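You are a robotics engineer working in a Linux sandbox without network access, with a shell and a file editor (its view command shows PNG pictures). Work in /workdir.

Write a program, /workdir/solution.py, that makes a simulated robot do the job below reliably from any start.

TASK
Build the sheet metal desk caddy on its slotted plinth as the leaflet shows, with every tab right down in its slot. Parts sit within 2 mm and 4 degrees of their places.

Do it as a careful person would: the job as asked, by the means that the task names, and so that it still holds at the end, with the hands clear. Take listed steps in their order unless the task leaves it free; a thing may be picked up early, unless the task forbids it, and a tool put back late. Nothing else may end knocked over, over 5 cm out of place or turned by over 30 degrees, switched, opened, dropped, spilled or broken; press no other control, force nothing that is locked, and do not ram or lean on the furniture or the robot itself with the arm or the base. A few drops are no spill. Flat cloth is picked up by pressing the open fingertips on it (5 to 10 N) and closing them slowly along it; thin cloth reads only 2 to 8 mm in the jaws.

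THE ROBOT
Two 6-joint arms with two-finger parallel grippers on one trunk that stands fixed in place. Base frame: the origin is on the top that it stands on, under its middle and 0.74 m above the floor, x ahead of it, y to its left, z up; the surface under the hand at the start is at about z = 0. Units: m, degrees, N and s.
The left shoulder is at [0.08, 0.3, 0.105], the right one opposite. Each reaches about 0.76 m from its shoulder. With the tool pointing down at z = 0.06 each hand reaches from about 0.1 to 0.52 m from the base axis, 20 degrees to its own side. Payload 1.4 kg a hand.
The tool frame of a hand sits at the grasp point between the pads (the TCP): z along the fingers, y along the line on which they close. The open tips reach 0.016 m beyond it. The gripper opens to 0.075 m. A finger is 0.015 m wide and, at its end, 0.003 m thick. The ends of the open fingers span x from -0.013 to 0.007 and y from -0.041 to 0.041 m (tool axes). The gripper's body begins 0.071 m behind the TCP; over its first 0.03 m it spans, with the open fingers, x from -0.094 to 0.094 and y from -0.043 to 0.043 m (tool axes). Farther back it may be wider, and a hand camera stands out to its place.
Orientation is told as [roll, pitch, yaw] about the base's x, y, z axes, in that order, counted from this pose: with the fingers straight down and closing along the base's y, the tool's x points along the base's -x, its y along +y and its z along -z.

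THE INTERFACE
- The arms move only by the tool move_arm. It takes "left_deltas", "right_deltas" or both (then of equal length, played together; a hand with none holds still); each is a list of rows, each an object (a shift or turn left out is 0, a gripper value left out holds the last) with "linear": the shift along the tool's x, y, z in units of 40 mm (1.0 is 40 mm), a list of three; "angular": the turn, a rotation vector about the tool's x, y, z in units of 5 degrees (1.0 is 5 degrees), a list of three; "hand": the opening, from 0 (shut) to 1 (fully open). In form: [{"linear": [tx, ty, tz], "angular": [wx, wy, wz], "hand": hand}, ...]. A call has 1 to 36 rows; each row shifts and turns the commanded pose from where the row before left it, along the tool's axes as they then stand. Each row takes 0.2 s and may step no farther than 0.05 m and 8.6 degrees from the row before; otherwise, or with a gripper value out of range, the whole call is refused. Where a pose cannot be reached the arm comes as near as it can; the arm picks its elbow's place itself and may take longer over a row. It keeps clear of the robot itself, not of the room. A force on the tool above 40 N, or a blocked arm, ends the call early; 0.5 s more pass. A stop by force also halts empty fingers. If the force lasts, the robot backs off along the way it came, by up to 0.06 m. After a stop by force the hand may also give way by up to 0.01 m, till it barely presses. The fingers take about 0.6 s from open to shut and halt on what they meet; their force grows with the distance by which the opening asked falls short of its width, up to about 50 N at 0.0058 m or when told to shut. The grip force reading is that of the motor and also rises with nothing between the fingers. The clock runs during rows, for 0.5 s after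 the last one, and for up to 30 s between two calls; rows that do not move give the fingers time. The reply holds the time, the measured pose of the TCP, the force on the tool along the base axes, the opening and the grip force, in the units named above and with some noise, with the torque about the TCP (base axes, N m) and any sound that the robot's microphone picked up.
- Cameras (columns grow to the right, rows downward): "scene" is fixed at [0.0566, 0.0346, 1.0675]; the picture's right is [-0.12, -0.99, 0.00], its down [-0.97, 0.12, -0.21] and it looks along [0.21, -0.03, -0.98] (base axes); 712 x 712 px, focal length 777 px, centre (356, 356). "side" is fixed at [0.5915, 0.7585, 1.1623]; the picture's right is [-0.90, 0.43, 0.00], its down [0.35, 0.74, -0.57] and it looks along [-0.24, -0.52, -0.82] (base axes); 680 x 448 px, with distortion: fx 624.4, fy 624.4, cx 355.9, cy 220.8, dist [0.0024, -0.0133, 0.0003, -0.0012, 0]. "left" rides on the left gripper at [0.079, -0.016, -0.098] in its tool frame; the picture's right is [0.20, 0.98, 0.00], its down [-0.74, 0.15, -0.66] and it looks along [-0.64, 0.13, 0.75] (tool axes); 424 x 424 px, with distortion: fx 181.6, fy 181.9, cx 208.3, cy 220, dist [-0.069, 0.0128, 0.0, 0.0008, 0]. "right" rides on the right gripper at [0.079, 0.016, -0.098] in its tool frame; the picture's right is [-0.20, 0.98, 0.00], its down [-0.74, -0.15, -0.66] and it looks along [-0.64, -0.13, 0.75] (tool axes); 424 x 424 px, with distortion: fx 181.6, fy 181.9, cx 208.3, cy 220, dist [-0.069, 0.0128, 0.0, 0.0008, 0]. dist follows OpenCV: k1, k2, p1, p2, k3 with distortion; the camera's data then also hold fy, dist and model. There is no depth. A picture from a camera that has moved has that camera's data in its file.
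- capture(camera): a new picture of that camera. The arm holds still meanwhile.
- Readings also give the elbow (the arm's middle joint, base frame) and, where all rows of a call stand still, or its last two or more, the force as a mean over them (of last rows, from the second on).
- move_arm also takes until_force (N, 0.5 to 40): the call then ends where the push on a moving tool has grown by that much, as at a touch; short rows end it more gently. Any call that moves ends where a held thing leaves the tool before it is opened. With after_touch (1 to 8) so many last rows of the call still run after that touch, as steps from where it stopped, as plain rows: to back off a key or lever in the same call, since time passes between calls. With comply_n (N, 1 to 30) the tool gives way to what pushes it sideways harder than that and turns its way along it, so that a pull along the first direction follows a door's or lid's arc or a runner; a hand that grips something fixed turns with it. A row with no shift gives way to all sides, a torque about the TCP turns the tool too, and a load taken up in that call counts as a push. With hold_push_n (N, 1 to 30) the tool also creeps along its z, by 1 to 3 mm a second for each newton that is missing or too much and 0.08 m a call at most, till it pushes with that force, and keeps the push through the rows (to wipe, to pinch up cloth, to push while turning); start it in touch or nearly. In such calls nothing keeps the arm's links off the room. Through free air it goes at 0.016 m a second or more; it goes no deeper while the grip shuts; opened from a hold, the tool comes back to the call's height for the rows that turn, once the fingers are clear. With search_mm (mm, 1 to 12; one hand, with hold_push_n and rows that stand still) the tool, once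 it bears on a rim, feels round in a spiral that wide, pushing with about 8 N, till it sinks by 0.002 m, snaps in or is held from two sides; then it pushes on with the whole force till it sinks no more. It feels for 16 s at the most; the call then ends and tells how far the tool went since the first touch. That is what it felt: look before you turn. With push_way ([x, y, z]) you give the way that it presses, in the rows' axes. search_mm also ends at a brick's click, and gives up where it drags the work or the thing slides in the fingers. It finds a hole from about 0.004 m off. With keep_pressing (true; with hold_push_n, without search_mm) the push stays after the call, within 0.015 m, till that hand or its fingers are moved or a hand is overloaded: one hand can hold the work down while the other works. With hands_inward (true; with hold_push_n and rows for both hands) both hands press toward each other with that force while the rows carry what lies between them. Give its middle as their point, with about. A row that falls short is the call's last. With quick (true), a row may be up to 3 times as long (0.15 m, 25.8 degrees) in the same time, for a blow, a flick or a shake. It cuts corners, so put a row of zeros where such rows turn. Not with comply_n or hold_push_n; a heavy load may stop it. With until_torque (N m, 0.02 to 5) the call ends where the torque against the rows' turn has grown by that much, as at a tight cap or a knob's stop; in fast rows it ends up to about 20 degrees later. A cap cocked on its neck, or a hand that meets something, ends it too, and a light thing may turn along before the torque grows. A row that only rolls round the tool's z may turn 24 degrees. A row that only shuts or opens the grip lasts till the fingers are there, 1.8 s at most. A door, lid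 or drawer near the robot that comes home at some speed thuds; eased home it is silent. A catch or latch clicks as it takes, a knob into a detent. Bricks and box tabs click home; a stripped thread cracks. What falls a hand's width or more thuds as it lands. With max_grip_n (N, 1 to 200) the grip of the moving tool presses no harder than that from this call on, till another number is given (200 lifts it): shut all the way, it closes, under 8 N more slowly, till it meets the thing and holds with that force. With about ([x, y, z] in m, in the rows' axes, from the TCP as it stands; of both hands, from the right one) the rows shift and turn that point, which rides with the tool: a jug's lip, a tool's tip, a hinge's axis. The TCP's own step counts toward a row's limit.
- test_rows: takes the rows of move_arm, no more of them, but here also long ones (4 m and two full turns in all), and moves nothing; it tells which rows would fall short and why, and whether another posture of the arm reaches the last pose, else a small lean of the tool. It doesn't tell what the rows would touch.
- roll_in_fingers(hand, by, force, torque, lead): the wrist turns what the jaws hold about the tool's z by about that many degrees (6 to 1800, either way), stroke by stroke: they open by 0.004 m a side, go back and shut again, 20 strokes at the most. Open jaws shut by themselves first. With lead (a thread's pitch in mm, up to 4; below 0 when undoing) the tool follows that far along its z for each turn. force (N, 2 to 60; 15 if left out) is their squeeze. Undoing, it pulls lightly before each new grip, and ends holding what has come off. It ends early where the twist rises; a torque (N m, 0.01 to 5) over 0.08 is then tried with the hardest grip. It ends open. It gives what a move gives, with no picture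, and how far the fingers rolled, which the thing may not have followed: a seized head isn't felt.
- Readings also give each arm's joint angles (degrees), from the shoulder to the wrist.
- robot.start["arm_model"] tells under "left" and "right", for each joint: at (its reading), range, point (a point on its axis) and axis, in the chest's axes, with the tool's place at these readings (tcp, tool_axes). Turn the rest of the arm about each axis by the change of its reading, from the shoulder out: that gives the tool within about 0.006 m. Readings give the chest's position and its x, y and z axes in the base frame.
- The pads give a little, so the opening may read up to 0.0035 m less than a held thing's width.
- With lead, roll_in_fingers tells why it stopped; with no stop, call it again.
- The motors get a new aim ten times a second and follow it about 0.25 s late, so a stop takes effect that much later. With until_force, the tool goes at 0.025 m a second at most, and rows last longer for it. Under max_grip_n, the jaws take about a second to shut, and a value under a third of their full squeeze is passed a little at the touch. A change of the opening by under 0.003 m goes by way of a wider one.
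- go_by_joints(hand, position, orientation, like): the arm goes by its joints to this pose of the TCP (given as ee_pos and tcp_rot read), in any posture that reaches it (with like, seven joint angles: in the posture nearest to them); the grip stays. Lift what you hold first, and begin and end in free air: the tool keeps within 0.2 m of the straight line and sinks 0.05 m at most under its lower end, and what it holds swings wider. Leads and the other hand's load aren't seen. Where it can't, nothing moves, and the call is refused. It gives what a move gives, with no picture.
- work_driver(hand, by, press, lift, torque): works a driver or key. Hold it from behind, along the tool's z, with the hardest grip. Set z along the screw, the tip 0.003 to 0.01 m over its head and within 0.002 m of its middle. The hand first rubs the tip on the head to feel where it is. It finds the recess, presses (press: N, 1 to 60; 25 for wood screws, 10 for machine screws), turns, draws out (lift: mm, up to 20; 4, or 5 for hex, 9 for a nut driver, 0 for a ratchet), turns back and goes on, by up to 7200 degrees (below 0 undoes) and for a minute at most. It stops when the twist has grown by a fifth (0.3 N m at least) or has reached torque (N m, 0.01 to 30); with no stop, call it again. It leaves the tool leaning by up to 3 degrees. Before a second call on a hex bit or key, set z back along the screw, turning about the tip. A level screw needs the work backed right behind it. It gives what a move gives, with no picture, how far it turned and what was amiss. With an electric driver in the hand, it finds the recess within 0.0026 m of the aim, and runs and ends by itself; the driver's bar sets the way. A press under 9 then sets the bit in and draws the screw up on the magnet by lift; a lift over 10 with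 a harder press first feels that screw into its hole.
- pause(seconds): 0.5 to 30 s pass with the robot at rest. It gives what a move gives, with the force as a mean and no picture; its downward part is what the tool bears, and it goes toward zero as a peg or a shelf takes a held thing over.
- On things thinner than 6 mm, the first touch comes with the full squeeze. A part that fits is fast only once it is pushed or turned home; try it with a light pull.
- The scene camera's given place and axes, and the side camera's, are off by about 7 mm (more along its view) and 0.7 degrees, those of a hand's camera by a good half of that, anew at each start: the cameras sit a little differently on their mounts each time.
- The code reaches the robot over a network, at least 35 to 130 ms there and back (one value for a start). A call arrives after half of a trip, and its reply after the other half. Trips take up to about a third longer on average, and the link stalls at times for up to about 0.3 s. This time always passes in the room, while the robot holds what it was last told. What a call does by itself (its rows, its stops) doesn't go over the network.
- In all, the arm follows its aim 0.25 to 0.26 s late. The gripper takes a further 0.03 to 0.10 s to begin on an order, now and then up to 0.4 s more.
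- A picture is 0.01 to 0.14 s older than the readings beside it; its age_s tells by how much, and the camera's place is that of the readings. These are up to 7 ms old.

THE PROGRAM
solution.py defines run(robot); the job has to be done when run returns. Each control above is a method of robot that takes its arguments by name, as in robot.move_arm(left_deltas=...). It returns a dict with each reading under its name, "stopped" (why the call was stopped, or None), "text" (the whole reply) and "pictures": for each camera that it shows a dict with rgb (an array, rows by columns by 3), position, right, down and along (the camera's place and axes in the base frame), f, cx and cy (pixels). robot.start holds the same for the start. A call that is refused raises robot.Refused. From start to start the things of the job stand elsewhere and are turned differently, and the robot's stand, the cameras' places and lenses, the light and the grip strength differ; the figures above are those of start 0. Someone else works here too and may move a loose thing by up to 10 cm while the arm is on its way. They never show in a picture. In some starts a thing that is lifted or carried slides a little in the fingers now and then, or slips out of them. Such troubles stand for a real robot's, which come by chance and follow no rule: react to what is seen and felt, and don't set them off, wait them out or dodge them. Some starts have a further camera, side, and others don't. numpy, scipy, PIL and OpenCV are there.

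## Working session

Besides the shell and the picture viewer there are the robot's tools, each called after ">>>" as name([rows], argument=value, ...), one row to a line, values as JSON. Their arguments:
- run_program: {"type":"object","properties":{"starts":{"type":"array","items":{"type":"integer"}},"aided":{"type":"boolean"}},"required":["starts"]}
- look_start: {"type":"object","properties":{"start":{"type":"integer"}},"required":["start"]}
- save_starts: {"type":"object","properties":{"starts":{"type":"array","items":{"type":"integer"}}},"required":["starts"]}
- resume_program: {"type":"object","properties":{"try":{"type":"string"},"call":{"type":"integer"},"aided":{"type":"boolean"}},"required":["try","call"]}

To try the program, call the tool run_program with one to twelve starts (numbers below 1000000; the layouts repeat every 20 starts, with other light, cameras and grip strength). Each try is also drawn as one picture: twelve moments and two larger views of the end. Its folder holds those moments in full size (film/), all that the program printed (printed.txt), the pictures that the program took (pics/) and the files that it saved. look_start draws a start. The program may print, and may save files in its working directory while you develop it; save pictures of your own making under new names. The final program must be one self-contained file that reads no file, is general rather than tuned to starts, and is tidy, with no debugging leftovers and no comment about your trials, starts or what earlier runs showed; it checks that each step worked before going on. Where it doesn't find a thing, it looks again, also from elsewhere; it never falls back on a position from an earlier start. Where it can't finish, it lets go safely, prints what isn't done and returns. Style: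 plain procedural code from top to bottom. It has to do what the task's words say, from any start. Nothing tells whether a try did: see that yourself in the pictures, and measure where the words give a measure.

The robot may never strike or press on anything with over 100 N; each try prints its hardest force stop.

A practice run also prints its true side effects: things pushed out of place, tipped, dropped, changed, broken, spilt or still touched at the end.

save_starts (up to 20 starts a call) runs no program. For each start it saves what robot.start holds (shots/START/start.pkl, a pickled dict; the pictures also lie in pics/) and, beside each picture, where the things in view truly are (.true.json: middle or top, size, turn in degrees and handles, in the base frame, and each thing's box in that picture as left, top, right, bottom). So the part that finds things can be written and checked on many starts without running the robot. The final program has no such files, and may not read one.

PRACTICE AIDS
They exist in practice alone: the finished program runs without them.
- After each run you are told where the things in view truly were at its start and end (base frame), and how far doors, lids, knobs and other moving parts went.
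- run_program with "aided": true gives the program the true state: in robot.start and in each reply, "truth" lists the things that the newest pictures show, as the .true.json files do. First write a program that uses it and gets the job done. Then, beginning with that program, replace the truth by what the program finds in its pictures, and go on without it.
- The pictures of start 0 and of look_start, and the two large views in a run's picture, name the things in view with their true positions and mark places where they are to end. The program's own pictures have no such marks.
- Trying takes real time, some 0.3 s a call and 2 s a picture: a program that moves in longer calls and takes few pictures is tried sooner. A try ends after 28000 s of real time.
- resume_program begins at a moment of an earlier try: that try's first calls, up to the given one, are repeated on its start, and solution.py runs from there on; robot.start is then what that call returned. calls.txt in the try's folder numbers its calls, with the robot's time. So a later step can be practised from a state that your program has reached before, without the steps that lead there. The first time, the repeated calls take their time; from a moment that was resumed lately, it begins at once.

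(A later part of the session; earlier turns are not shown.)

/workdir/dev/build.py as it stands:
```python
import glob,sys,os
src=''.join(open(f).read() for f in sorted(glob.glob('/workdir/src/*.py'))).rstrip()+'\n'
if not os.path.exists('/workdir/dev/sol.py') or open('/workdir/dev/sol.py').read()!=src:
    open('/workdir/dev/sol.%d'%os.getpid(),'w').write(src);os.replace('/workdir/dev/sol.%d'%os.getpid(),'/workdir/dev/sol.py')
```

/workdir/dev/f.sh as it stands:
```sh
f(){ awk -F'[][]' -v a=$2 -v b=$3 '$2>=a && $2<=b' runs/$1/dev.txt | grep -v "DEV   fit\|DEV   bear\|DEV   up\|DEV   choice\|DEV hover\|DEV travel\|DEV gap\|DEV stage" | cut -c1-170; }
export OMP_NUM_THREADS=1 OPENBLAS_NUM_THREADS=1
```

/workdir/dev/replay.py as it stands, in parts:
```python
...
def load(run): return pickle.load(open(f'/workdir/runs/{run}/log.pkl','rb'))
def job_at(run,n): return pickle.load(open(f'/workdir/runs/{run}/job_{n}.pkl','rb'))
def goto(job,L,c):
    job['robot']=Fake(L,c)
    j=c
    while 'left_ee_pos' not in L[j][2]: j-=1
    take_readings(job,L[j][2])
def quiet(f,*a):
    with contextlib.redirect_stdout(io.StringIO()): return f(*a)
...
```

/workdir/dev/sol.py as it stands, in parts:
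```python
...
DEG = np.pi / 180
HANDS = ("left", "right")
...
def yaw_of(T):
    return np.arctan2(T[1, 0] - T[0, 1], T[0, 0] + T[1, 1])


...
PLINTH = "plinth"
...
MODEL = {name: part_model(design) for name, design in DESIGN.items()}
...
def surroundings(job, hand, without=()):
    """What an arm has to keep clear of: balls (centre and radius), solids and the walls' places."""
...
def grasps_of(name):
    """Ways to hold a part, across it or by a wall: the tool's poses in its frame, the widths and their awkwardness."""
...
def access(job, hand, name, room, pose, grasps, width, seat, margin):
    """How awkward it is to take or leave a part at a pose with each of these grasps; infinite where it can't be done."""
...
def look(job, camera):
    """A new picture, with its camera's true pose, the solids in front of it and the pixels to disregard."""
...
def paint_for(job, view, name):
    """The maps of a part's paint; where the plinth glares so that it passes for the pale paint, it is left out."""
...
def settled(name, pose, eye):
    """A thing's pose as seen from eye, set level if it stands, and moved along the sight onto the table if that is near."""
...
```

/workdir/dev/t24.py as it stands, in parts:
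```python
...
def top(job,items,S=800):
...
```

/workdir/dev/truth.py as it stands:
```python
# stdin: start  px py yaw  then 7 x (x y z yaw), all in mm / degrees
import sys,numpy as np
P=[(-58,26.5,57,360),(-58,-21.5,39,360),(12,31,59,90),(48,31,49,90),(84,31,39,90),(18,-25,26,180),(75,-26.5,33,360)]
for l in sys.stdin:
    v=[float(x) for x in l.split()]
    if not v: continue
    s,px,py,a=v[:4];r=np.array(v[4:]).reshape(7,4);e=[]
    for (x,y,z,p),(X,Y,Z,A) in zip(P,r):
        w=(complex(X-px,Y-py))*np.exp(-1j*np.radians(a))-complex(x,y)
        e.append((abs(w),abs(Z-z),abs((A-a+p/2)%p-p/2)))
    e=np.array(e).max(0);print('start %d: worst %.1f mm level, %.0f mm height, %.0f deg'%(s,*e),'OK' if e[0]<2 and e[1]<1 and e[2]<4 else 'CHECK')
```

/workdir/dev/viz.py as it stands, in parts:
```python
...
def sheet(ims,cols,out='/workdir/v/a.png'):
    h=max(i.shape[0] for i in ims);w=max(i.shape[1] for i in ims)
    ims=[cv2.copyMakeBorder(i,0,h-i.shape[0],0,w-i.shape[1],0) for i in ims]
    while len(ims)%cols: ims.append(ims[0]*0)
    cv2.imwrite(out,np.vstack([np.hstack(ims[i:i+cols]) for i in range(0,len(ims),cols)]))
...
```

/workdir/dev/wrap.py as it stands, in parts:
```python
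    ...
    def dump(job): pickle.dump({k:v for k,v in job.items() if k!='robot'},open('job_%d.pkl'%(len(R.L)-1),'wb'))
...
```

```bash
cd /workdir; . dev/f.sh; cat dev/t31.py dev/replay.py; cat dev/t25.py | head -40; cat > dev/t43.py <<'E'
from t31 import *
from t24 import top
run='030_start51';n='clip well';ims=[]
for jc,pose in ((0,None),(22,None)):
    L=load(run);job=job_at(run,jc);job['pose'].pop(n,None);job['floor']=0.;views=[];q0={h:job[h]['q'] for h in HANDS}
    calls=(12,14,16) if jc==0 else (33,35,37)
    for c in calls: goto(job,L,c);views.append(look(job,L[c][1]['camera']))
    for h in HANDS: job[h]['q']=q0[h]
    spot=np.array([.432,-.004,.025]) if jc==0 else np.array([.43,.041,.025])
    T=quiet(find_lying,views,MODEL[n],[paint_for(job,v,n) for v in views],spot);job['pose'][n]=settled(n,T,T[:3,3]+[0,0,1])
    print(job['pose'][n].round(3),job['pose'][PLINTH][:3,3],job['leaflet'][:3,3],np.degrees(yaw_of(job['leaflet'])))
    pickle.dump({k:v for k,v in job.items() if k!='robot'},open('/tmp/nj%d.pkl'%jc,'wb'))
    g=grasps_of(n)
    for h in HANDS:
        room=surroundings(job,h,[n])
        for w in set(g['widths']):
            c=access(job,h,n,room,job['pose'][n],g['poses'][g['widths']==w],w,False,3*DEG);print(h,w,np.isfinite(c).sum(),len(c))
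    ims.append(top(job,[],700))
sheet(ims,2)
E
cd dev; python t43.py
```

```text
# offline: scene views at each BUILD: find from scratch, confirm, find_assembly; check pictures
from replay import *
import glob,re,time,os
def jobs(run): return sorted(int(re.findall(r'job_(\d+)',f)[0]) for f in glob.glob(f'/workdir/runs/{run}/job_*.pkl'))
def fix(job,L):
    job.setdefault('floor',0.0);job['upset']=set()
    for h in HANDS: job[h].setdefault('lens',make_view(L[0][2]['pictures'][h]))
    return job
def cap(f,*a):
    o=io.StringIO()
    with contextlib.redirect_stdout(o): r=f(*a)
    return r,o.getvalue()
if __name__=='__main__':
  for run in sys.argv[1:]:
    run=run.replace('s','_start');L=load(run);J=jobs(run)
    for n in J:
        job=fix(job_at(run,n),L)
        c=next(i for i in range(n+1,len(L)) if L[i][0]=='capture' and L[i][1]['camera']=='scene')
        goto(job,L,c);view=look(job,'scene');old=dict(job['pose']);txt=''
        t0=time.time();names=loose_parts(job)
        s1,o1=cap(note_parts,job,view,[m for m in names if m in old]);t1=time.time()
        txt+=' lost:'+','.join(m[:6] for m in names if m in old and m not in job['pose'])+' unconf:'+','.join(m[:6] for m in names if m in old and m not in s1)
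        job['pose']={k:v for k,v in old.items() if k not in names}
        s2,o2=cap(note_parts,job,view,names);t2=time.time()
        txt+=' notfound:'+','.join(m[:6] for m in names if m not in s2)
        txt+=' d:'+' '.join('%.0f/%.0f'%(norm((job['pose'][m]-old[m])[:3,3])/MM,abs(wrap(yaw_of(job['pose'][m])-yaw_of(old[m]),2*np.pi/MODEL[m]['turns']))/DEG) for m in names if m in s2 and m in old)
        sc=[x.split()[-5:-3] for x in o2.splitlines() if x.startswith('DEV note')]
        sc=re.findall(r'new (\d\.\d\d) (\d\.\d\d)',o2)
        txt+=' min %s %s'%(min([a for a,b in sc],default=''),min([b for a,b in sc],default=''))
        f,o=cap(find_assembly,job,view)
        txt+=' asm '+('None' if not f else '%d %.2f d%.0f'%(f['count'],f['share'],norm((view['pose']@f['pose']-old[PLINTH])[:2,3])/MM))
        print(run,n,txt,'t %.1f %.1f %.1f'%(t1-t0,t2-t1,time.time()-t2),flush=True)
# replays a logged run offline through the current code as long as calls match in kind
from viz import *
import sol,io,contextlib,copy
class Done(Exception): pass
class Fake:
    def __init__(s,L,i): s.L=L;s.i=i;s.start=L[0][2]
    def capture(s,camera): return s.L[s.i][2]
def load(run): return pickle.load(open(f'/workdir/runs/{run}/log.pkl','rb'))
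def job_at(run,n): return pickle.load(open(f'/workdir/runs/{run}/job_{n}.pkl','rb'))
def goto(job,L,c):
    job['robot']=Fake(L,c)
    j=c
    while 'left_ee_pos' not in L[j][2]: j-=1
    take_readings(job,L[j][2])
def quiet(f,*a):
    with contextlib.redirect_stdout(io.StringIO()): return f(*a)
def rgb_of(L,c): return L[c][2]['pictures'][L[c][1]['camera']]['rgb']
def hold(job,name,hand,idx,fine=False):
    g=grasps_of(name,fine);job['held']=dict(name=name,hand=hand,grasp=g['poses'][idx],width=g['widths'][idx]);job['pose'].pop(name,None)
# fallen-part stress test: python t25.py A B [names]
from t24 import *
def case(i,ks=range(7)):
    rng=np.random.default_rng(i);s=i%20;job=fake(s,rng);names=list(DESIGN);k=rng.choice(ks);n=names[k]
    for m in names[:k]: job['pose'][m]=seats(job,m)[0];job['placed'].append(m)
    M=MODEL[n];a,b=job['pose'][n][:3,3],seats(job,n)[0][:3,3]
    good=[r for r in M['rests'][1:] if r[2,2]>-.5]
    while True:
        r=rng.integers(len(good));p=a+(b-a)*rng.random()+rng.normal(0,.03,3)
        T=shift(p[0],p[1],0)@turn(2,rng.uniform(0,7))@good[r]
        room=surroundings(job,'left',[n]);c=apply(T,M['cloud'])
        if (cdist(c,room['balls'][:,:3])-room['balls'][:,3]).min()>0 and outside(room['planes'],c).min()>0: break
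    job['pose'][n]=T
    return job,n,r
if __name__=='__main__':
  print([len(grasps_of(n)['poses']) for n in DESIGN])
  for i in range(int(sys.argv[1]),int(sys.argv[2])):
    job,n,r=case(i,eval(sys.argv[3]));T=job['pose'][n]
    print(i,n,'up',T[2,:3].round(1),'at',T[:2,3].round(2),do(job,n,routes=False),flush=True)
[[-0.633 -0.38   0.674  0.445]
 [ 0.284 -0.924 -0.254 -0.003]
 [ 0.72   0.031  0.693  0.022]
 [ 0.     0.     0.     1.   ]] [0.278 0.014 0.018] [0.468 0.07  0.   ] 5.5
left 0.044 0 408
left 0.002 0 116
left 0.036000000000000004 0 408
right 0.044 0 408
right 0.002 0 116
right 0.036000000000000004 0 408
[[ 0.005  0.161  0.987  0.437]
 [-0.002  0.987 -0.161  0.042]
 [-1.    -0.001  0.006  0.022]
 [ 0.     0.     0.     1.   ]] [0.278 0.014 0.018] [0.468 0.07  0.   ] 5.5
left 0.044 0 408
left 0.002 0 116
left 0.036000000000000004 0 408
right 0.044 0 408
right 0.002 0 116
right 0.036000000000000004 0 408
```

```bash
cd /workdir; ls dev/inject.py dev/resume.txt 2>&1; python dev/build.py; cp dev/wrap.py solution.py
```

```text
ls: cannot access 'dev/inject.py': No such file or directory
ls: cannot access 'dev/resume.txt': No such file or directory
```

>>> run_program(starts=[73,74,77,78,79,80,81,82,83,84,85,86])

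```text
start 73: the program ran to its end; ended at 426 s after 282 calls; force stops 0; side effects: none; picture: runs/031_start73/film.png
truly, at the start (base frame, m): slotted plinth middle [0.35, -0.157, 0.009], turned -89.0 degrees; tall letter pocket middle [0.344, 0.037, 0.047], turned 156.0 degrees; note pocket middle [0.365, -0.381, 0.029], turned 140.0 degrees; tall pen tube middle [0.196, -0.246, 0.049], turned 34.0 degrees; middle pen tube middle [0.25, 0.147, 0.039], turned 115.0 degrees; short pen tube middle [0.434, -0.47, 0.029], turned 138.0 degrees; clip well middle [0.467, 0.255, 0.016], turned -176.0 degrees; ticket pocket middle [0.333, -0.539, 0.023], turned 80.0 degrees; leaflet middle [0.579, -0.048, 0.133], turned -90.0 degrees; end stop middle [0.318, 0.628, 0.047], turned -90.0 degrees; longest green die segment middle [0.403, 0.64, 0.044], turned -90.0 degrees; short green die segment middle [0.317, 0.692, 0.044], turned -90.0 degrees; spacer block middle [0.402, 0.702, 0.035], turned -90.0 degrees
truly, at the end (base frame, m): slotted plinth middle [0.35, -0.157, 0.009], turned -89.0 degrees; tall letter pocket middle [0.376, -0.098, 0.057], turned -89.0 degrees; note pocket middle [0.328, -0.099, 0.039], turned -89.0 degrees; tall pen tube middle [0.381, -0.168, 0.059], turned -179.0 degrees; middle pen tube middle [0.382, -0.205, 0.049], turned -180.0 degrees; short pen tube middle [0.382, -0.24, 0.039], turned -179.0 degrees; clip well middle [0.326, -0.175, 0.026], turned -89.0 degrees; ticket pocket middle [0.324, -0.232, 0.033], turned -89.0 degrees; end stop middle [0.318, 0.628, 0.047], turned -90.0 degrees; longest green die segment middle [0.403, 0.64, 0.044], turned -90.0 degrees; short green die segment middle [0.317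, 0.692, 0.044], turned -90.0 degrees; spacer block middle [0.402, 0.702, 0.035], turned -90.0 degrees; middle green die segment middle [0.317, 0.75, 0.044], turned -90.0 degrees
[54] The note pocket: it doesn't stand as it did.
[281] The caddy is built.
cpu 61 calls 283

start 74: the program ran to its end; ended at 434 s after 278 calls; force stops 0; side effects: none; picture: runs/031_start74/film.png
truly, at the start (base frame, m): slotted plinth middle [0.211, -0.128, 0.009], turned 90.0 degrees; tall letter pocket middle [0.164, 0.094, 0.047], turned -133.0 degrees; note pocket middle [0.252, -0.327, 0.029], turned -121.0 degrees; tall pen tube middle [0.328, 0.038, 0.049], turned -22.0 degrees; middle pen tube middle [0.359, 0.177, 0.039], turned 99.0 degrees; short pen tube middle [0.01, -0.175, 0.029], turned -115.0 degrees; clip well middle [0.094, -0.108, 0.016], turned 3.0 degrees; ticket pocket middle [0.34, -0.097, 0.023], turned -104.0 degrees; leaflet middle [0.523, -0.13, 0.133], turned -91.0 degrees; end stop middle [0.217, 0.678, 0.047], turned -90.0 degrees
truly, at the end (base frame, m): slotted plinth middle [0.211, -0.128, 0.009], turned 90.0 degrees; tall letter pocket middle [0.185, -0.186, 0.057], turned 90.0 degrees; note pocket middle [0.233, -0.186, 0.039], turned 90.0 degrees; tall pen tube middle [0.181, -0.116, 0.059], turned -91.0 degrees; middle pen tube middle [0.18, -0.08, 0.049], turned 0.0 degrees; short pen tube middle [0.181, -0.044, 0.039], turned 180.0 degrees; clip well middle [0.236, -0.11, 0.026], turned -90.0 degrees; ticket pocket middle [0.238, -0.053, 0.033], turned 90.0 degrees; end stop middle [0.217, 0.678, 0.047], turned -90.0 degrees; leaflet middle [0.523, -0.13, 0.133], turned -91.0 degrees; short green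 die segment middle [0.217, 0.742, 0.044], turned -90.0 degrees; spacer block middle [0.302, 0.752, 0.035], turned -90.0 degrees
[112] The tall pen tube: it has slid in the fingers.
[209] The short pen tube: it has slid in the fingers.
[277] The caddy is built.
cpu 74 calls 279

start 77: the program ran to its end; ended at 336 s after 216 calls; force stops 0; side effects: none; picture: runs/031_start77/film.png
truly, at the start (base frame, m): slotted plinth middle [0.246, -0.135, 0.009], turned 95.0 degrees; tall letter pocket middle [0.376, 0.128, 0.047], turned -163.0 degrees; note pocket middle [0.265, -0.314, 0.029], turned -9.0 degrees; tall pen tube middle [0.418, -0.093, 0.049], turned 128.0 degrees; middle pen tube middle [0.377, 0.293, 0.039], turned -29.0 degrees; short pen tube middle [0.287, -0.597, 0.029], turned 153.0 degrees; clip well middle [0.147, 0.158, 0.016], turned 69.0 degrees; ticket pocket middle [0.366, -0.352, 0.023], turned 118.0 degrees; leaflet middle [0.604, -0.107, 0.133], turned -91.0 degrees
truly, at the end (base frame, m): slotted plinth middle [0.246, -0.135, 0.009], turned 95.0 degrees; tall letter pocket middle [0.225, -0.195, 0.057], turned 95.0 degrees; note pocket middle [0.273, -0.191, 0.039], turned 95.0 degrees; tall pen tube middle [0.214, -0.126, 0.059], turned 95.0 degrees; middle pen tube middle [0.211, -0.09, 0.049], turned -84.0 degrees; short pen tube middle [0.208, -0.054, 0.039], turned -175.0 degrees; clip well middle [0.27, -0.115, 0.026], turned 95.0 degrees; ticket pocket middle [0.266, -0.058, 0.033], turned 95.0 degrees
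[76] The tall pen tube: it has slid in the fingers.
[215] The caddy is built.
cpu 47 calls 217

start 78: the program ran to its end; ended at 421 s after 270 calls; force stops 0; side effects: none; picture: runs/031_start78/film.png
truly, at the start (base frame, m): slotted plinth middle [0.343, -0.139, 0.009], turned 66.0 degrees; tall letter pocket middle [0.228, 0.238, 0.047], turned -50.0 degrees; note pocket middle [0.175, 0.01, 0.029], turned -90.0 degrees; tall pen tube middle [0.351, -0.347, 0.049], turned 7.0 degrees; middle pen tube middle [0.288, 0.06, 0.039], turned 155.0 degrees; short pen tube middle [0.159, -0.423, 0.029], turned 45.0 degrees; clip well middle [0.311, 0.135, 0.016], turned 180.0 degrees; ticket pocket middle [0.193, -0.207, 0.023], turned -38.0 degrees; leaflet middle [0.573, -0.048, 0.133], turned -91.0 degrees
truly, at the end (base frame, m): slotted plinth middle [0.343, -0.139, 0.009], turned 66.0 degrees; tall letter pocket middle [0.295, -0.181, 0.057], turned 66.0 degrees; note pocket middle [0.338, -0.201, 0.039], turned 66.0 degrees; tall pen tube middle [0.32, -0.115, 0.059], turned -24.0 degrees; middle pen tube middle [0.334, -0.083, 0.049], turned 156.0 degrees; short pen tube middle [0.349, -0.05, 0.039], turned 155.0 degrees; clip well middle [0.373, -0.133, 0.026], turned 65.0 degrees; ticket pocket middle [0.398, -0.082, 0.033], turned 66.0 degrees
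[269] The caddy is built.
cpu 62 calls 271

start 79: the program ran to its end; ended at 446 s after 319 calls; force stops 0; side effects: none; picture: runs/031_start79/film.png
truly, at the start (base frame, m): slotted plinth middle [0.336, 0.087, 0.009], turned -119.0 degrees; tall letter pocket middle [0.161, 0.441, 0.047], turned 97.0 degrees; note pocket middle [0.309, -0.287, 0.029], turned -19.0 degrees; tall pen tube middle [0.285, -0.189, 0.049], turned 14.0 degrees; middle pen tube middle [0.408, 0.319, 0.039], turned -1.0 degrees; short pen tube middle [0.374, -0.119, 0.029], turned 30.0 degrees; clip well middle [0.313, 0.275, 0.016], turned 93.0 degrees; ticket pocket middle [0.155, -0.036, 0.023], turned -28.0 degrees; leaflet middle [0.614, 0.068, 0.133], turned -88.0 degrees
truly, at the end (base frame, m): slotted plinth middle [0.336, 0.087, 0.009], turned -119.0 degrees; tall letter pocket middle [0.387, 0.125, 0.057], turned -119.0 degrees; note pocket middle [0.345, 0.148, 0.039], turned -119.0 degrees; tall pen tube middle [0.358, 0.062, 0.059], turned 62.0 degrees; middle pen tube middle [0.341, 0.03, 0.049], turned -29.0 degrees; short pen tube middle [0.323, -0.002, 0.039], turned 61.0 degrees; clip well middle [0.305, 0.083, 0.026], turned -118.0 degrees; ticket pocket middle [0.277, 0.034, 0.033], turned -119.0 degrees
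[318] The caddy is built.
cpu 59 calls 320

start 80: the program ran to its end; ended at 447 s after 325 calls; force stops 0; side effects: none; picture: runs/031_start80/film.png
truly, at the start (base frame, m): slotted plinth middle [0.247, 0.019, 0.009], turned -28.0 degrees; tall letter pocket middle [0.359, 0.397, 0.047], turned -65.0 degrees; note pocket middle [0.519, -0.236, 0.029], turned 78.0 degrees; tall pen tube middle [0.291, -0.234, 0.049], turned 64.0 degrees; middle pen tube middle [0.287, 0.218, 0.039], turned -174.0 degrees; short pen tube middle [0.422, -0.326, 0.029], turned -33.0 degrees; clip well middle [0.212, 0.222, 0.016], turned -75.0 degrees; ticket pocket middle [0.41, -0.165, 0.023], turned 133.0 degrees; leaflet middle [0.57, 0.094, 0.133], turned -87.0 degrees
truly, at the end (base frame, m): slotted plinth middle [0.247, 0.019, 0.009], turned -28.0 degrees; tall letter pocket middle [0.208, 0.069, 0.057], turned -28.0 degrees; note pocket middle [0.186, 0.026, 0.039], turned -28.0 degrees; tall pen tube middle [0.272, 0.041, 0.059], turned -118.0 degrees; middle pen tube middle [0.304, 0.024, 0.049], turned 152.0 degrees; short pen tube middle [0.336, 0.007, 0.039], turned 62.0 degrees; clip well middle [0.252, -0.011, 0.026], turned -28.0 degrees; ticket pocket middle [0.302, -0.04, 0.033], turned -28.0 degrees
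[139] The tall pen tube: it has slid in the fingers.
[152] The tall pen tube: it has slid in the fingers.
[324] The caddy is built.
cpu 64 calls 326

start 81: the program ran to its end; ended at 443 s after 280 calls; force stops 0; side effects: none; picture: runs/031_start81/film.png
truly, at the start (base frame, m): slotted plinth middle [0.388, -0.057, 0.009], turned 80.0 degrees; tall letter pocket middle [0.208, -0.069, 0.047], turned 78.0 degrees; note pocket middle [0.446, -0.516, 0.029], turned 31.0 degrees; tall pen tube middle [0.35, -0.31, 0.049], turned 5.0 degrees; middle pen tube middle [0.374, 0.168, 0.039], turned 31.0 degrees; short pen tube middle [0.26, -0.176, 0.029], turned -129.0 degrees; clip well middle [0.458, 0.196, 0.016], turned -141.0 degrees; ticket pocket middle [0.268, -0.27, 0.023], turned -113.0 degrees; leaflet middle [0.606, -0.092, 0.133], turned -89.0 degrees
truly, at the end (base frame, m): slotted plinth middle [0.388, -0.057, 0.009], turned 80.0 degrees; tall letter pocket middle [0.352, -0.109, 0.057], turned 80.0 degrees; note pocket middle [0.399, -0.118, 0.039], turned 80.0 degrees; tall pen tube middle [0.36, -0.039, 0.059], turned -10.0 degrees; middle pen tube middle [0.366, -0.004, 0.049], turned -100.0 degrees; short pen tube middle [0.373, 0.032, 0.039], turned 170.0 degrees; clip well middle [0.416, -0.043, 0.026], turned 80.0 degrees; ticket pocket middle [0.428, 0.012, 0.033], turned 79.0 degrees
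[38] The tall letter pocket: it has slid in the fingers.
[40] The tall letter pocket: it has slid in the fingers.
[217] The ticket pocket: it doesn't stand as it did.
[279] The caddy is built.
cpu 65 calls 281

start 82: the program ran to its end; ended at 398 s after 309 calls; force stops 0; side effects: none; picture: runs/031_start82/film.png
truly, at the start (base frame, m): slotted plinth middle [0.284, -0.051, 0.009], turned 40.0 degrees; tall letter pocket middle [0.381, 0.183, 0.047], turned 0.0 degrees; note pocket middle [0.421, -0.261, 0.029], turned 64.0 degrees; tall pen tube middle [0.366, -0.388, 0.049], turned -167.0 degrees; middle pen tube middle [0.22, 0.149, 0.039], turned -101.0 degrees; short pen tube middle [0.482, -0.553, 0.029], turned 43.0 degrees; clip well middle [0.366, 0.26, 0.016], turned -38.0 degrees; ticket pocket middle [0.483, -0.356, 0.023], turned 58.0 degrees; leaflet middle [0.628, -0.122, 0.133], turned -90.0 degrees; longest green die segment middle [0.403, 0.64, 0.044], turned -90.0 degrees
truly, at the end (base frame, m): slotted plinth middle [0.284, -0.051, 0.009], turned 40.0 degrees; tall letter pocket middle [0.222, -0.068, 0.057], turned 40.0 degrees; note pocket middle [0.253, -0.105, 0.039], turned 40.0 degrees; tall pen tube middle [0.273, -0.019, 0.059], turned -50.0 degrees; middle pen tube middle [0.301, 0.004, 0.049], turned -140.0 degrees; short pen tube middle [0.328, 0.027, 0.039], turned -140.0 degrees; clip well middle [0.313, -0.058, 0.026], turned -140.0 degrees; ticket pocket middle [0.358, -0.023, 0.033], turned 40.0 degrees
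[244] The clip well: it has slid in the fingers.
[308] The caddy is built.
cpu 51 calls 310

start 83: the program ran to its end; ended at 393 s after 276 calls; force stops 0; side effects: none; picture: runs/031_start83/film.png
truly, at the start (base frame, m): slotted plinth middle [0.329, -0.158, 0.009], turned -11.0 degrees; tall letter pocket middle [0.526, 0.132, 0.047], turned 73.0 degrees; note pocket middle [0.36, -0.299, 0.029], turned 163.0 degrees; tall pen tube middle [0.415, -0.399, 0.049], turned -112.0 degrees; middle pen tube middle [0.26, 0.078, 0.039], turned 43.0 degrees; short pen tube middle [0.233, -0.512, 0.029], turned -77.0 degrees; clip well middle [0.348, 0.065, 0.016], turned 34.0 degrees; ticket pocket middle [0.398, -0.489, 0.023], turned -161.0 degrees; leaflet middle [0.606, -0.169, 0.133], turned -86.0 degrees; longest green die segment middle [0.403, 0.64, 0.044], turned -90.0 degrees
truly, at the end (base frame, m): slotted plinth middle [0.329, -0.158, 0.009], turned -11.0 degrees; tall letter pocket middle [0.276, -0.121, 0.057], turned -10.0 degrees; note pocket middle [0.268, -0.168, 0.039], turned -10.0 degrees; tall pen tube middle [0.346, -0.13, 0.059], turned -10.0 degrees; middle pen tube middle [0.382, -0.136, 0.049], turned 80.0 degrees; short pen tube middle [0.417, -0.143, 0.039], turned 80.0 degrees; clip well middle [0.342, -0.186, 0.026], turned -11.0 degrees; ticket pocket middle [0.397, -0.198, 0.033], turned -11.0 degrees; leaflet middle [0.606, -0.169, 0.133], turned -86.0 degrees
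[33] The tall letter pocket: it has slid in the fingers.
[237] The ticket pocket: it has slid in the fingers.
[275] The caddy is built.
cpu 53 calls 277

start 84: the program ran to its end; ended at 437 s after 280 calls; force stops 0; side effects: none; picture: runs/031_start84/film.png
truly, at the start (base frame, m): slotted plinth middle [0.325, -0.037, 0.009], turned -89.0 degrees; tall letter pocket middle [0.451, 0.324, 0.047], turned 31.0 degrees; note pocket middle [0.429, -0.271, 0.029], turned 158.0 degrees; tall pen tube middle [0.204, -0.342, 0.049], turned -97.0 degrees; middle pen tube middle [0.248, 0.122, 0.039], turned -155.0 degrees; short pen tube middle [0.187, -0.418, 0.029], turned -167.0 degrees; clip well middle [0.217, -0.094, 0.016], turned -47.0 degrees; ticket pocket middle [0.165, 0.048, 0.023], turned 2.0 degrees; leaflet middle [0.542, 0.035, 0.133], turned -94.0 degrees
truly, at the end (base frame, m): slotted plinth middle [0.325, -0.037, 0.009], turned -89.0 degrees; tall letter pocket middle [0.35, 0.021, 0.057], turned -89.0 degrees; note pocket middle [0.302, 0.02, 0.039], turned -89.0 degrees; tall pen tube middle [0.357, -0.049, 0.059], turned 92.0 degrees; middle pen tube middle [0.358, -0.085, 0.049], turned -89.0 degrees; short pen tube middle [0.359, -0.121, 0.039], turned 92.0 degrees; clip well middle [0.301, -0.056, 0.026], turned -88.0 degrees; ticket pocket middle [0.301, -0.113, 0.033], turned -89.0 degrees
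[114] The tall pen tube: it slipped out of the fingers.
[173] The middle pen tube: it has slid in the fingers.
[279] The caddy is built.
cpu 83 calls 281

start 85: the program ran to its end; ended at 607 s after 329 calls; force stops 0; side effects: none; picture: runs/031_start85/film.png
truly, at the start (base frame, m): slotted plinth middle [0.175, -0.106, 0.009], turned -179.0 degrees; tall letter pocket middle [0.295, 0.047, 0.047], turned 101.0 degrees; note pocket middle [0.229, -0.368, 0.029], turned -142.0 degrees; tall pen tube middle [0.29, -0.449, 0.049], turned 103.0 degrees; middle pen tube middle [0.144, 0.182, 0.039], turned -158.0 degrees; short pen tube middle [0.162, -0.203, 0.029], turned -178.0 degrees; clip well middle [0.412, 0.122, 0.016], turned -59.0 degrees; ticket pocket middle [0.182, -0.502, 0.023], turned 101.0 degrees; leaflet middle [0.479, -0.204, 0.133], turned -92.0 degrees; longest green die segment middle [0.303, 0.59, 0.044], turned -90.0 degrees; end stop middle [0.218, 0.578, 0.047], turned -90.0 degrees; spacer block middle [0.302, 0.652, 0.035], turned -90.0 degrees; longest blue die segment middle [0.303, 0.713, 0.044], turned -90.0 degrees
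truly, at the end (base frame, m): slotted plinth middle [0.175, -0.106, 0.009], turned -179.0 degrees; tall letter pocket middle [0.233, -0.131, 0.057], turned -179.0 degrees; note pocket middle [0.233, -0.084, 0.039], turned -179.0 degrees; tall pen tube middle [0.164, -0.137, 0.059], turned 180.0 degrees; middle pen tube middle [0.128, -0.138, 0.049], turned 91.0 degrees; short pen tube middle [0.092, -0.138, 0.039], turned 1.0 degrees; clip well middle [0.157, -0.081, 0.026], turned 0.0 degrees; ticket pocket middle [0.1, -0.08, 0.033], turned -179.0 degrees; end stop middle [0.218, 0.578, 0.047], turned -90.0 degrees; leaflet middle [0.479, -0.204, 0.133], turned -92.0 degrees; longest green die segment middle [0.303, 0.59, 0.044], turned -90.0 degrees; spacer block middle [0.302, 0.652, 0.035], turned -90.0 degrees
[200] The clip well: it slipped out of the fingers.
[280] The clip well: it doesn't show in the fingers as it did.
[328] The caddy is built.
cpu 146 calls 330

start 86: the program ran to its end; ended at 471 s after 356 calls; force stops 0; side effects: none; picture: runs/031_start86/film.png
truly, at the start (base frame, m): slotted plinth middle [0.276, -0.024, 0.009], turned -60.0 degrees; tall letter pocket middle [0.354, 0.235, 0.047], turned -68.0 degrees; note pocket middle [0.359, -0.303, 0.029], turned 45.0 degrees; tall pen tube middle [0.45, -0.045, 0.049], turned 63.0 degrees; middle pen tube middle [0.25, 0.242, 0.039], turned -1.0 degrees; short pen tube middle [0.415, -0.209, 0.029], turned -126.0 degrees; clip well middle [0.477, 0.41, 0.016], turned 133.0 degrees; ticket pocket middle [0.424, -0.428, 0.023], turned -156.0 degrees; leaflet middle [0.618, -0.023, 0.133], turned -89.0 degrees
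truly, at the end (base frame, m): slotted plinth middle [0.276, -0.024, 0.009], turned -60.0 degrees; tall letter pocket middle [0.27, 0.039, 0.057], turned -60.0 degrees; note pocket middle [0.228, 0.016, 0.039], turned -60.0 degrees; tall pen tube middle [0.309, -0.018, 0.059], turned -151.0 degrees; middle pen tube middle [0.327, -0.05, 0.049], turned 30.0 degrees; short pen tube middle [0.344, -0.081, 0.039], turned -150.0 degrees; clip well middle [0.263, -0.052, 0.026], turned 120.0 degrees; ticket pocket middle [0.29, -0.102, 0.033], turned -60.0 degrees
[355] The caddy is built.
cpu 64 calls 357
```

```bash
cd /workdir; cp /tmp/final_023.py solution.py; python dev/truth.py <<'E'
73 350 -157 -89  376 -98 57 -89  328 -99 39 -89  381 -168 59 -179  382 -205 49 -180  382 -240 39 -179  326 -175 26 -89  324 -232 33 -89
74 211 -128 90  185 -186 57 90  233 -186 39 90  181 -116 59 -91  180 -80 49 0  181 -44 39 180  236 -110 26 -90  238 -53 33 90
77 246 -135 95  225 -195 57 95  273 -191 39 95  214 -126 59 95  211 -90 49 -84  208 -54 39 -175  270 -115 26 95  266 -58 33 95
78 343 -139 66  295 -181 57 66  338 -201 39 66  320 -115 59 -24  334 -83 49 156  349 -50 39 155  373 -133 26 65  398 -82 33 66
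79 336 87 -119  387 125 57 -119  345 148 39 -119  358 62 59 62  341 30 49 -29  323 -2 39 61  305 83 26 -118  277 34 33 -119
80 247 19 -28  208 69 57 -28  186 26 39 -28  272 41 59 -118  304 24 49 152  336 7 39 62  252 -11 26 -28  302 -40 33 -28
81 388 -57 80  352 -109 57 80  399 -118 39 80  360 -39 59 -10  366 -4 49 -100  373 32 39 170  416 -43 26 80  428 12 33 79
82 284 -51 40  222 -68 57 40  253 -105 39 40  273 -19 59 -50  301 4 49 -140  328 27 39 -140  313 -58 26 -140  358 -23 33 40
83 329 -158 -11  276 -121 57 -10  268 -168 39 -10  346 -130 59 -10  382 -136 49 80  417 -143 39 80  342 -186 26 -11  397 -198 33 -11
84 325 -37 -89  350 21 57 -89  302 20 39 -89  357 -49 59 92  358 -85 49 -89  359 -121 39 92  301 -56 26 -88  301 -113 33 -89
85 175 -106 -179  233 -131 57 -179  233 -84 39 -179  164 -137 59 180  128 -138 49 91  92 -138 39 1  157 -81 26 0  100 -80 33 -179
86 276 -24 -60  270 39 57 -60  228 16 39 -60  309 -18 59 -151  327 -50 49 30  344 -81 39 -150  263 -52 26 120  290 -102 33 -60
E
. dev/f.sh; f 031_start85 195 290 | grep -v "DEV note\|DEV spot\|DEV asm\|DEV held" | head -70
```

```text
start 73: worst 0.9 mm level, 0 mm height, 1 deg OK
start 74: worst 1.0 mm level, 0 mm height, 1 deg OK
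start 77: worst 0.7 mm level, 0 mm height, 1 deg OK
start 78: worst 1.1 mm level, 0 mm height, 1 deg OK
start 79: worst 1.2 mm level, 0 mm height, 1 deg OK
start 80: worst 1.3 mm level, 0 mm height, 0 deg OK
start 81: worst 1.3 mm level, 0 mm height, 1 deg OK
start 82: worst 1.0 mm level, 0 mm height, 0 deg OK
start 83: worst 1.1 mm level, 0 mm height, 1 deg OK
start 84: worst 1.6 mm level, 0 mm height, 1 deg OK
start 85: worst 0.9 mm level, 0 mm height, 1 deg OK
start 86: worst 0.9 mm level, 0 mm height, 1 deg OK
[196] DEV lifted 0.0012
[197] DEV fresh 0.71 0.93 120 None
[197] DEV plan clip well left 0.002 [-22.65   5.88  22.48 -22.75 -24.23 -87.04] True [ 0.154 -0.081  0.018] 1.0 t 314.1
[198] DEV stopped stopped in row 17 (left hand): the held thing left the tool; the commanded pose is now the measured one
[199] DEV slipped at [0.2309 0.022  0.0795] 320.0
[200] The clip well: it slipped out of the fingers.
[202] DEV inspect clip well [0.331 0.202 0.025]
[206] DEV lying [0.3334 0.2105 0.0172] 0.98
[206] DEV lies [0.334  0.2106 0.0244] [-0.01 -0.01 -1.  ] [[0.3339 0.2106 0.0164]]
[207] DEV plan clip well left 0.036000000000000004 [-16.83   0.     0.   166.3    0.   -68.88] False [0.234 0.25  0.022] 13.7 t 347.2
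[209] DEV pick [ 0.01 -0.52  2.02  0.45 -0.29 -0.22]
[211] DEV down [-0.52 -0.39  0.14 -0.22 -0.15 -0.1 ]
[213] DEV lifted 0.035
[214] DEV fresh 0.79 0.90 114 None
[214] DEV plan clip well left 0.036000000000000004 [ -17.27    0.2    -0.89 -166.11   -0.24   68.7 ] False [0.234 0.25  0.022] 11.1 t 364.8
[226] DEV inspect clip well [0.235 0.235 0.025]
[230] DEV lying [0.2353 0.2408 0.021 ] 0.99
[230] DEV lies [0.2382 0.2486 0.0221] [-1.   -0.01 -0.  ] [[0.2352 0.2412 0.0221]]
[231] DEV plan clip well right 0.036000000000000004 [ -16.14    0.     20.55   57.86   -0.   -170.45] False [ 0.23  -0.33   0.008] 6.7 t 411.2
[233] DEV pick [-3.45 -4.8  -0.82  0.4   0.37 -0.16]
[235] DEV pick [-3.24 -4.45 -0.08  0.77  0.89 -0.37]
[237] DEV down [-1.58  3.22  0.9  -0.01 -0.16 -0.01]
[238] DEV down [-1.89  0.25  1.09 -0.05 -0.17  0.11]
[240] DEV lifted 0.0354
[241] DEV fresh 0.79 0.95 183 None
[241] DEV plan clip well right 0.036000000000000004 [-16.98  -0.22  16.95 -58.51   0.92 170.2 ] False [ 0.23  -0.33   0.008] 5.2 t 432.3
[254] DEV plan clip well right 0.002 [ 10.64  17.    22.     0.     0.   180.  ] True [ 0.154 -0.081  0.018] 1.8 t 468.9
[256] DEV pick [-4.74 -2.4   0.07  0.82  1.31 -0.65]
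[258] DEV pick [-4.31 -3.4  -0.04  0.35  1.51  0.27]
[260] DEV down [-0.34  2.02  0.17  0.06 -0.02 -0.32]
[262] DEV lifted 0.0011
[263] DEV fresh 0.70 0.91 127 None
[263] DEV plan clip well right 0.002 [  10.15   16.77   20.69    0.14    0.26 -179.93] True [ 0.154 -0.081  0.018] 1.1 t 482.2
[266] DEV fresh 0.64 0.73 88 was 0.63
[266] DEV sight [-6.76  4.55 24.37 -0.83  0.62 -0.54] tips [-6.84  4.44 24.37] F [0.5 0.9 0.1]
[271] DEV sight [ 1.83 -0.86  7.97  0.23 -0.49 -0.43] tips [ 1.9  -0.83  7.97] F [-0.4  2.1  6.2]
[271] DEV miss [ 1.98 -0.83] step [-1.67  0.58] lift 16.9
[278] DEV fresh 0.52 0.54 19 was 0.48
[280] The clip well: it doesn't show in the fingers as it did.
[280] DEV plan clip well right 0.002 [  10.14   16.72   20.73    0.26    0.72 -179.94] True [ 0.155 -0.08   0.018] 6.1 t 515.9
[282] DEV fresh 0.63 0.74 89 None
[282] DEV sight [-3.62  2.7  24.92 -0.59  0.93 -0.14] tips [-3.75  2.62 24.92] F [ 0.  -1.3 -0.3]
[287] DEV sight [-1.69  1.86  7.97  0.56  0.01  0.19] tips [-1.7   1.94  7.97] F [-0.4  1.3  6.1]
[287] DEV miss [-1.66  1.94] step [ 0.88 -1.36] lift 16.7
```

```bash
cd /workdir; python dev/final.py /workdir/solution.py; python -c "import solution; print('ok')"; cp solution.py /tmp/final_032.py; cp -r src /tmp/src_032; grep -n -i "dev\b\|debug\|todo\|open(\|pickle\|truth\|start [0-9]" solution.py; awk 'length>125' solution.py | wc -l
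```

```text
2102 lines; longest 132
ok
14
```

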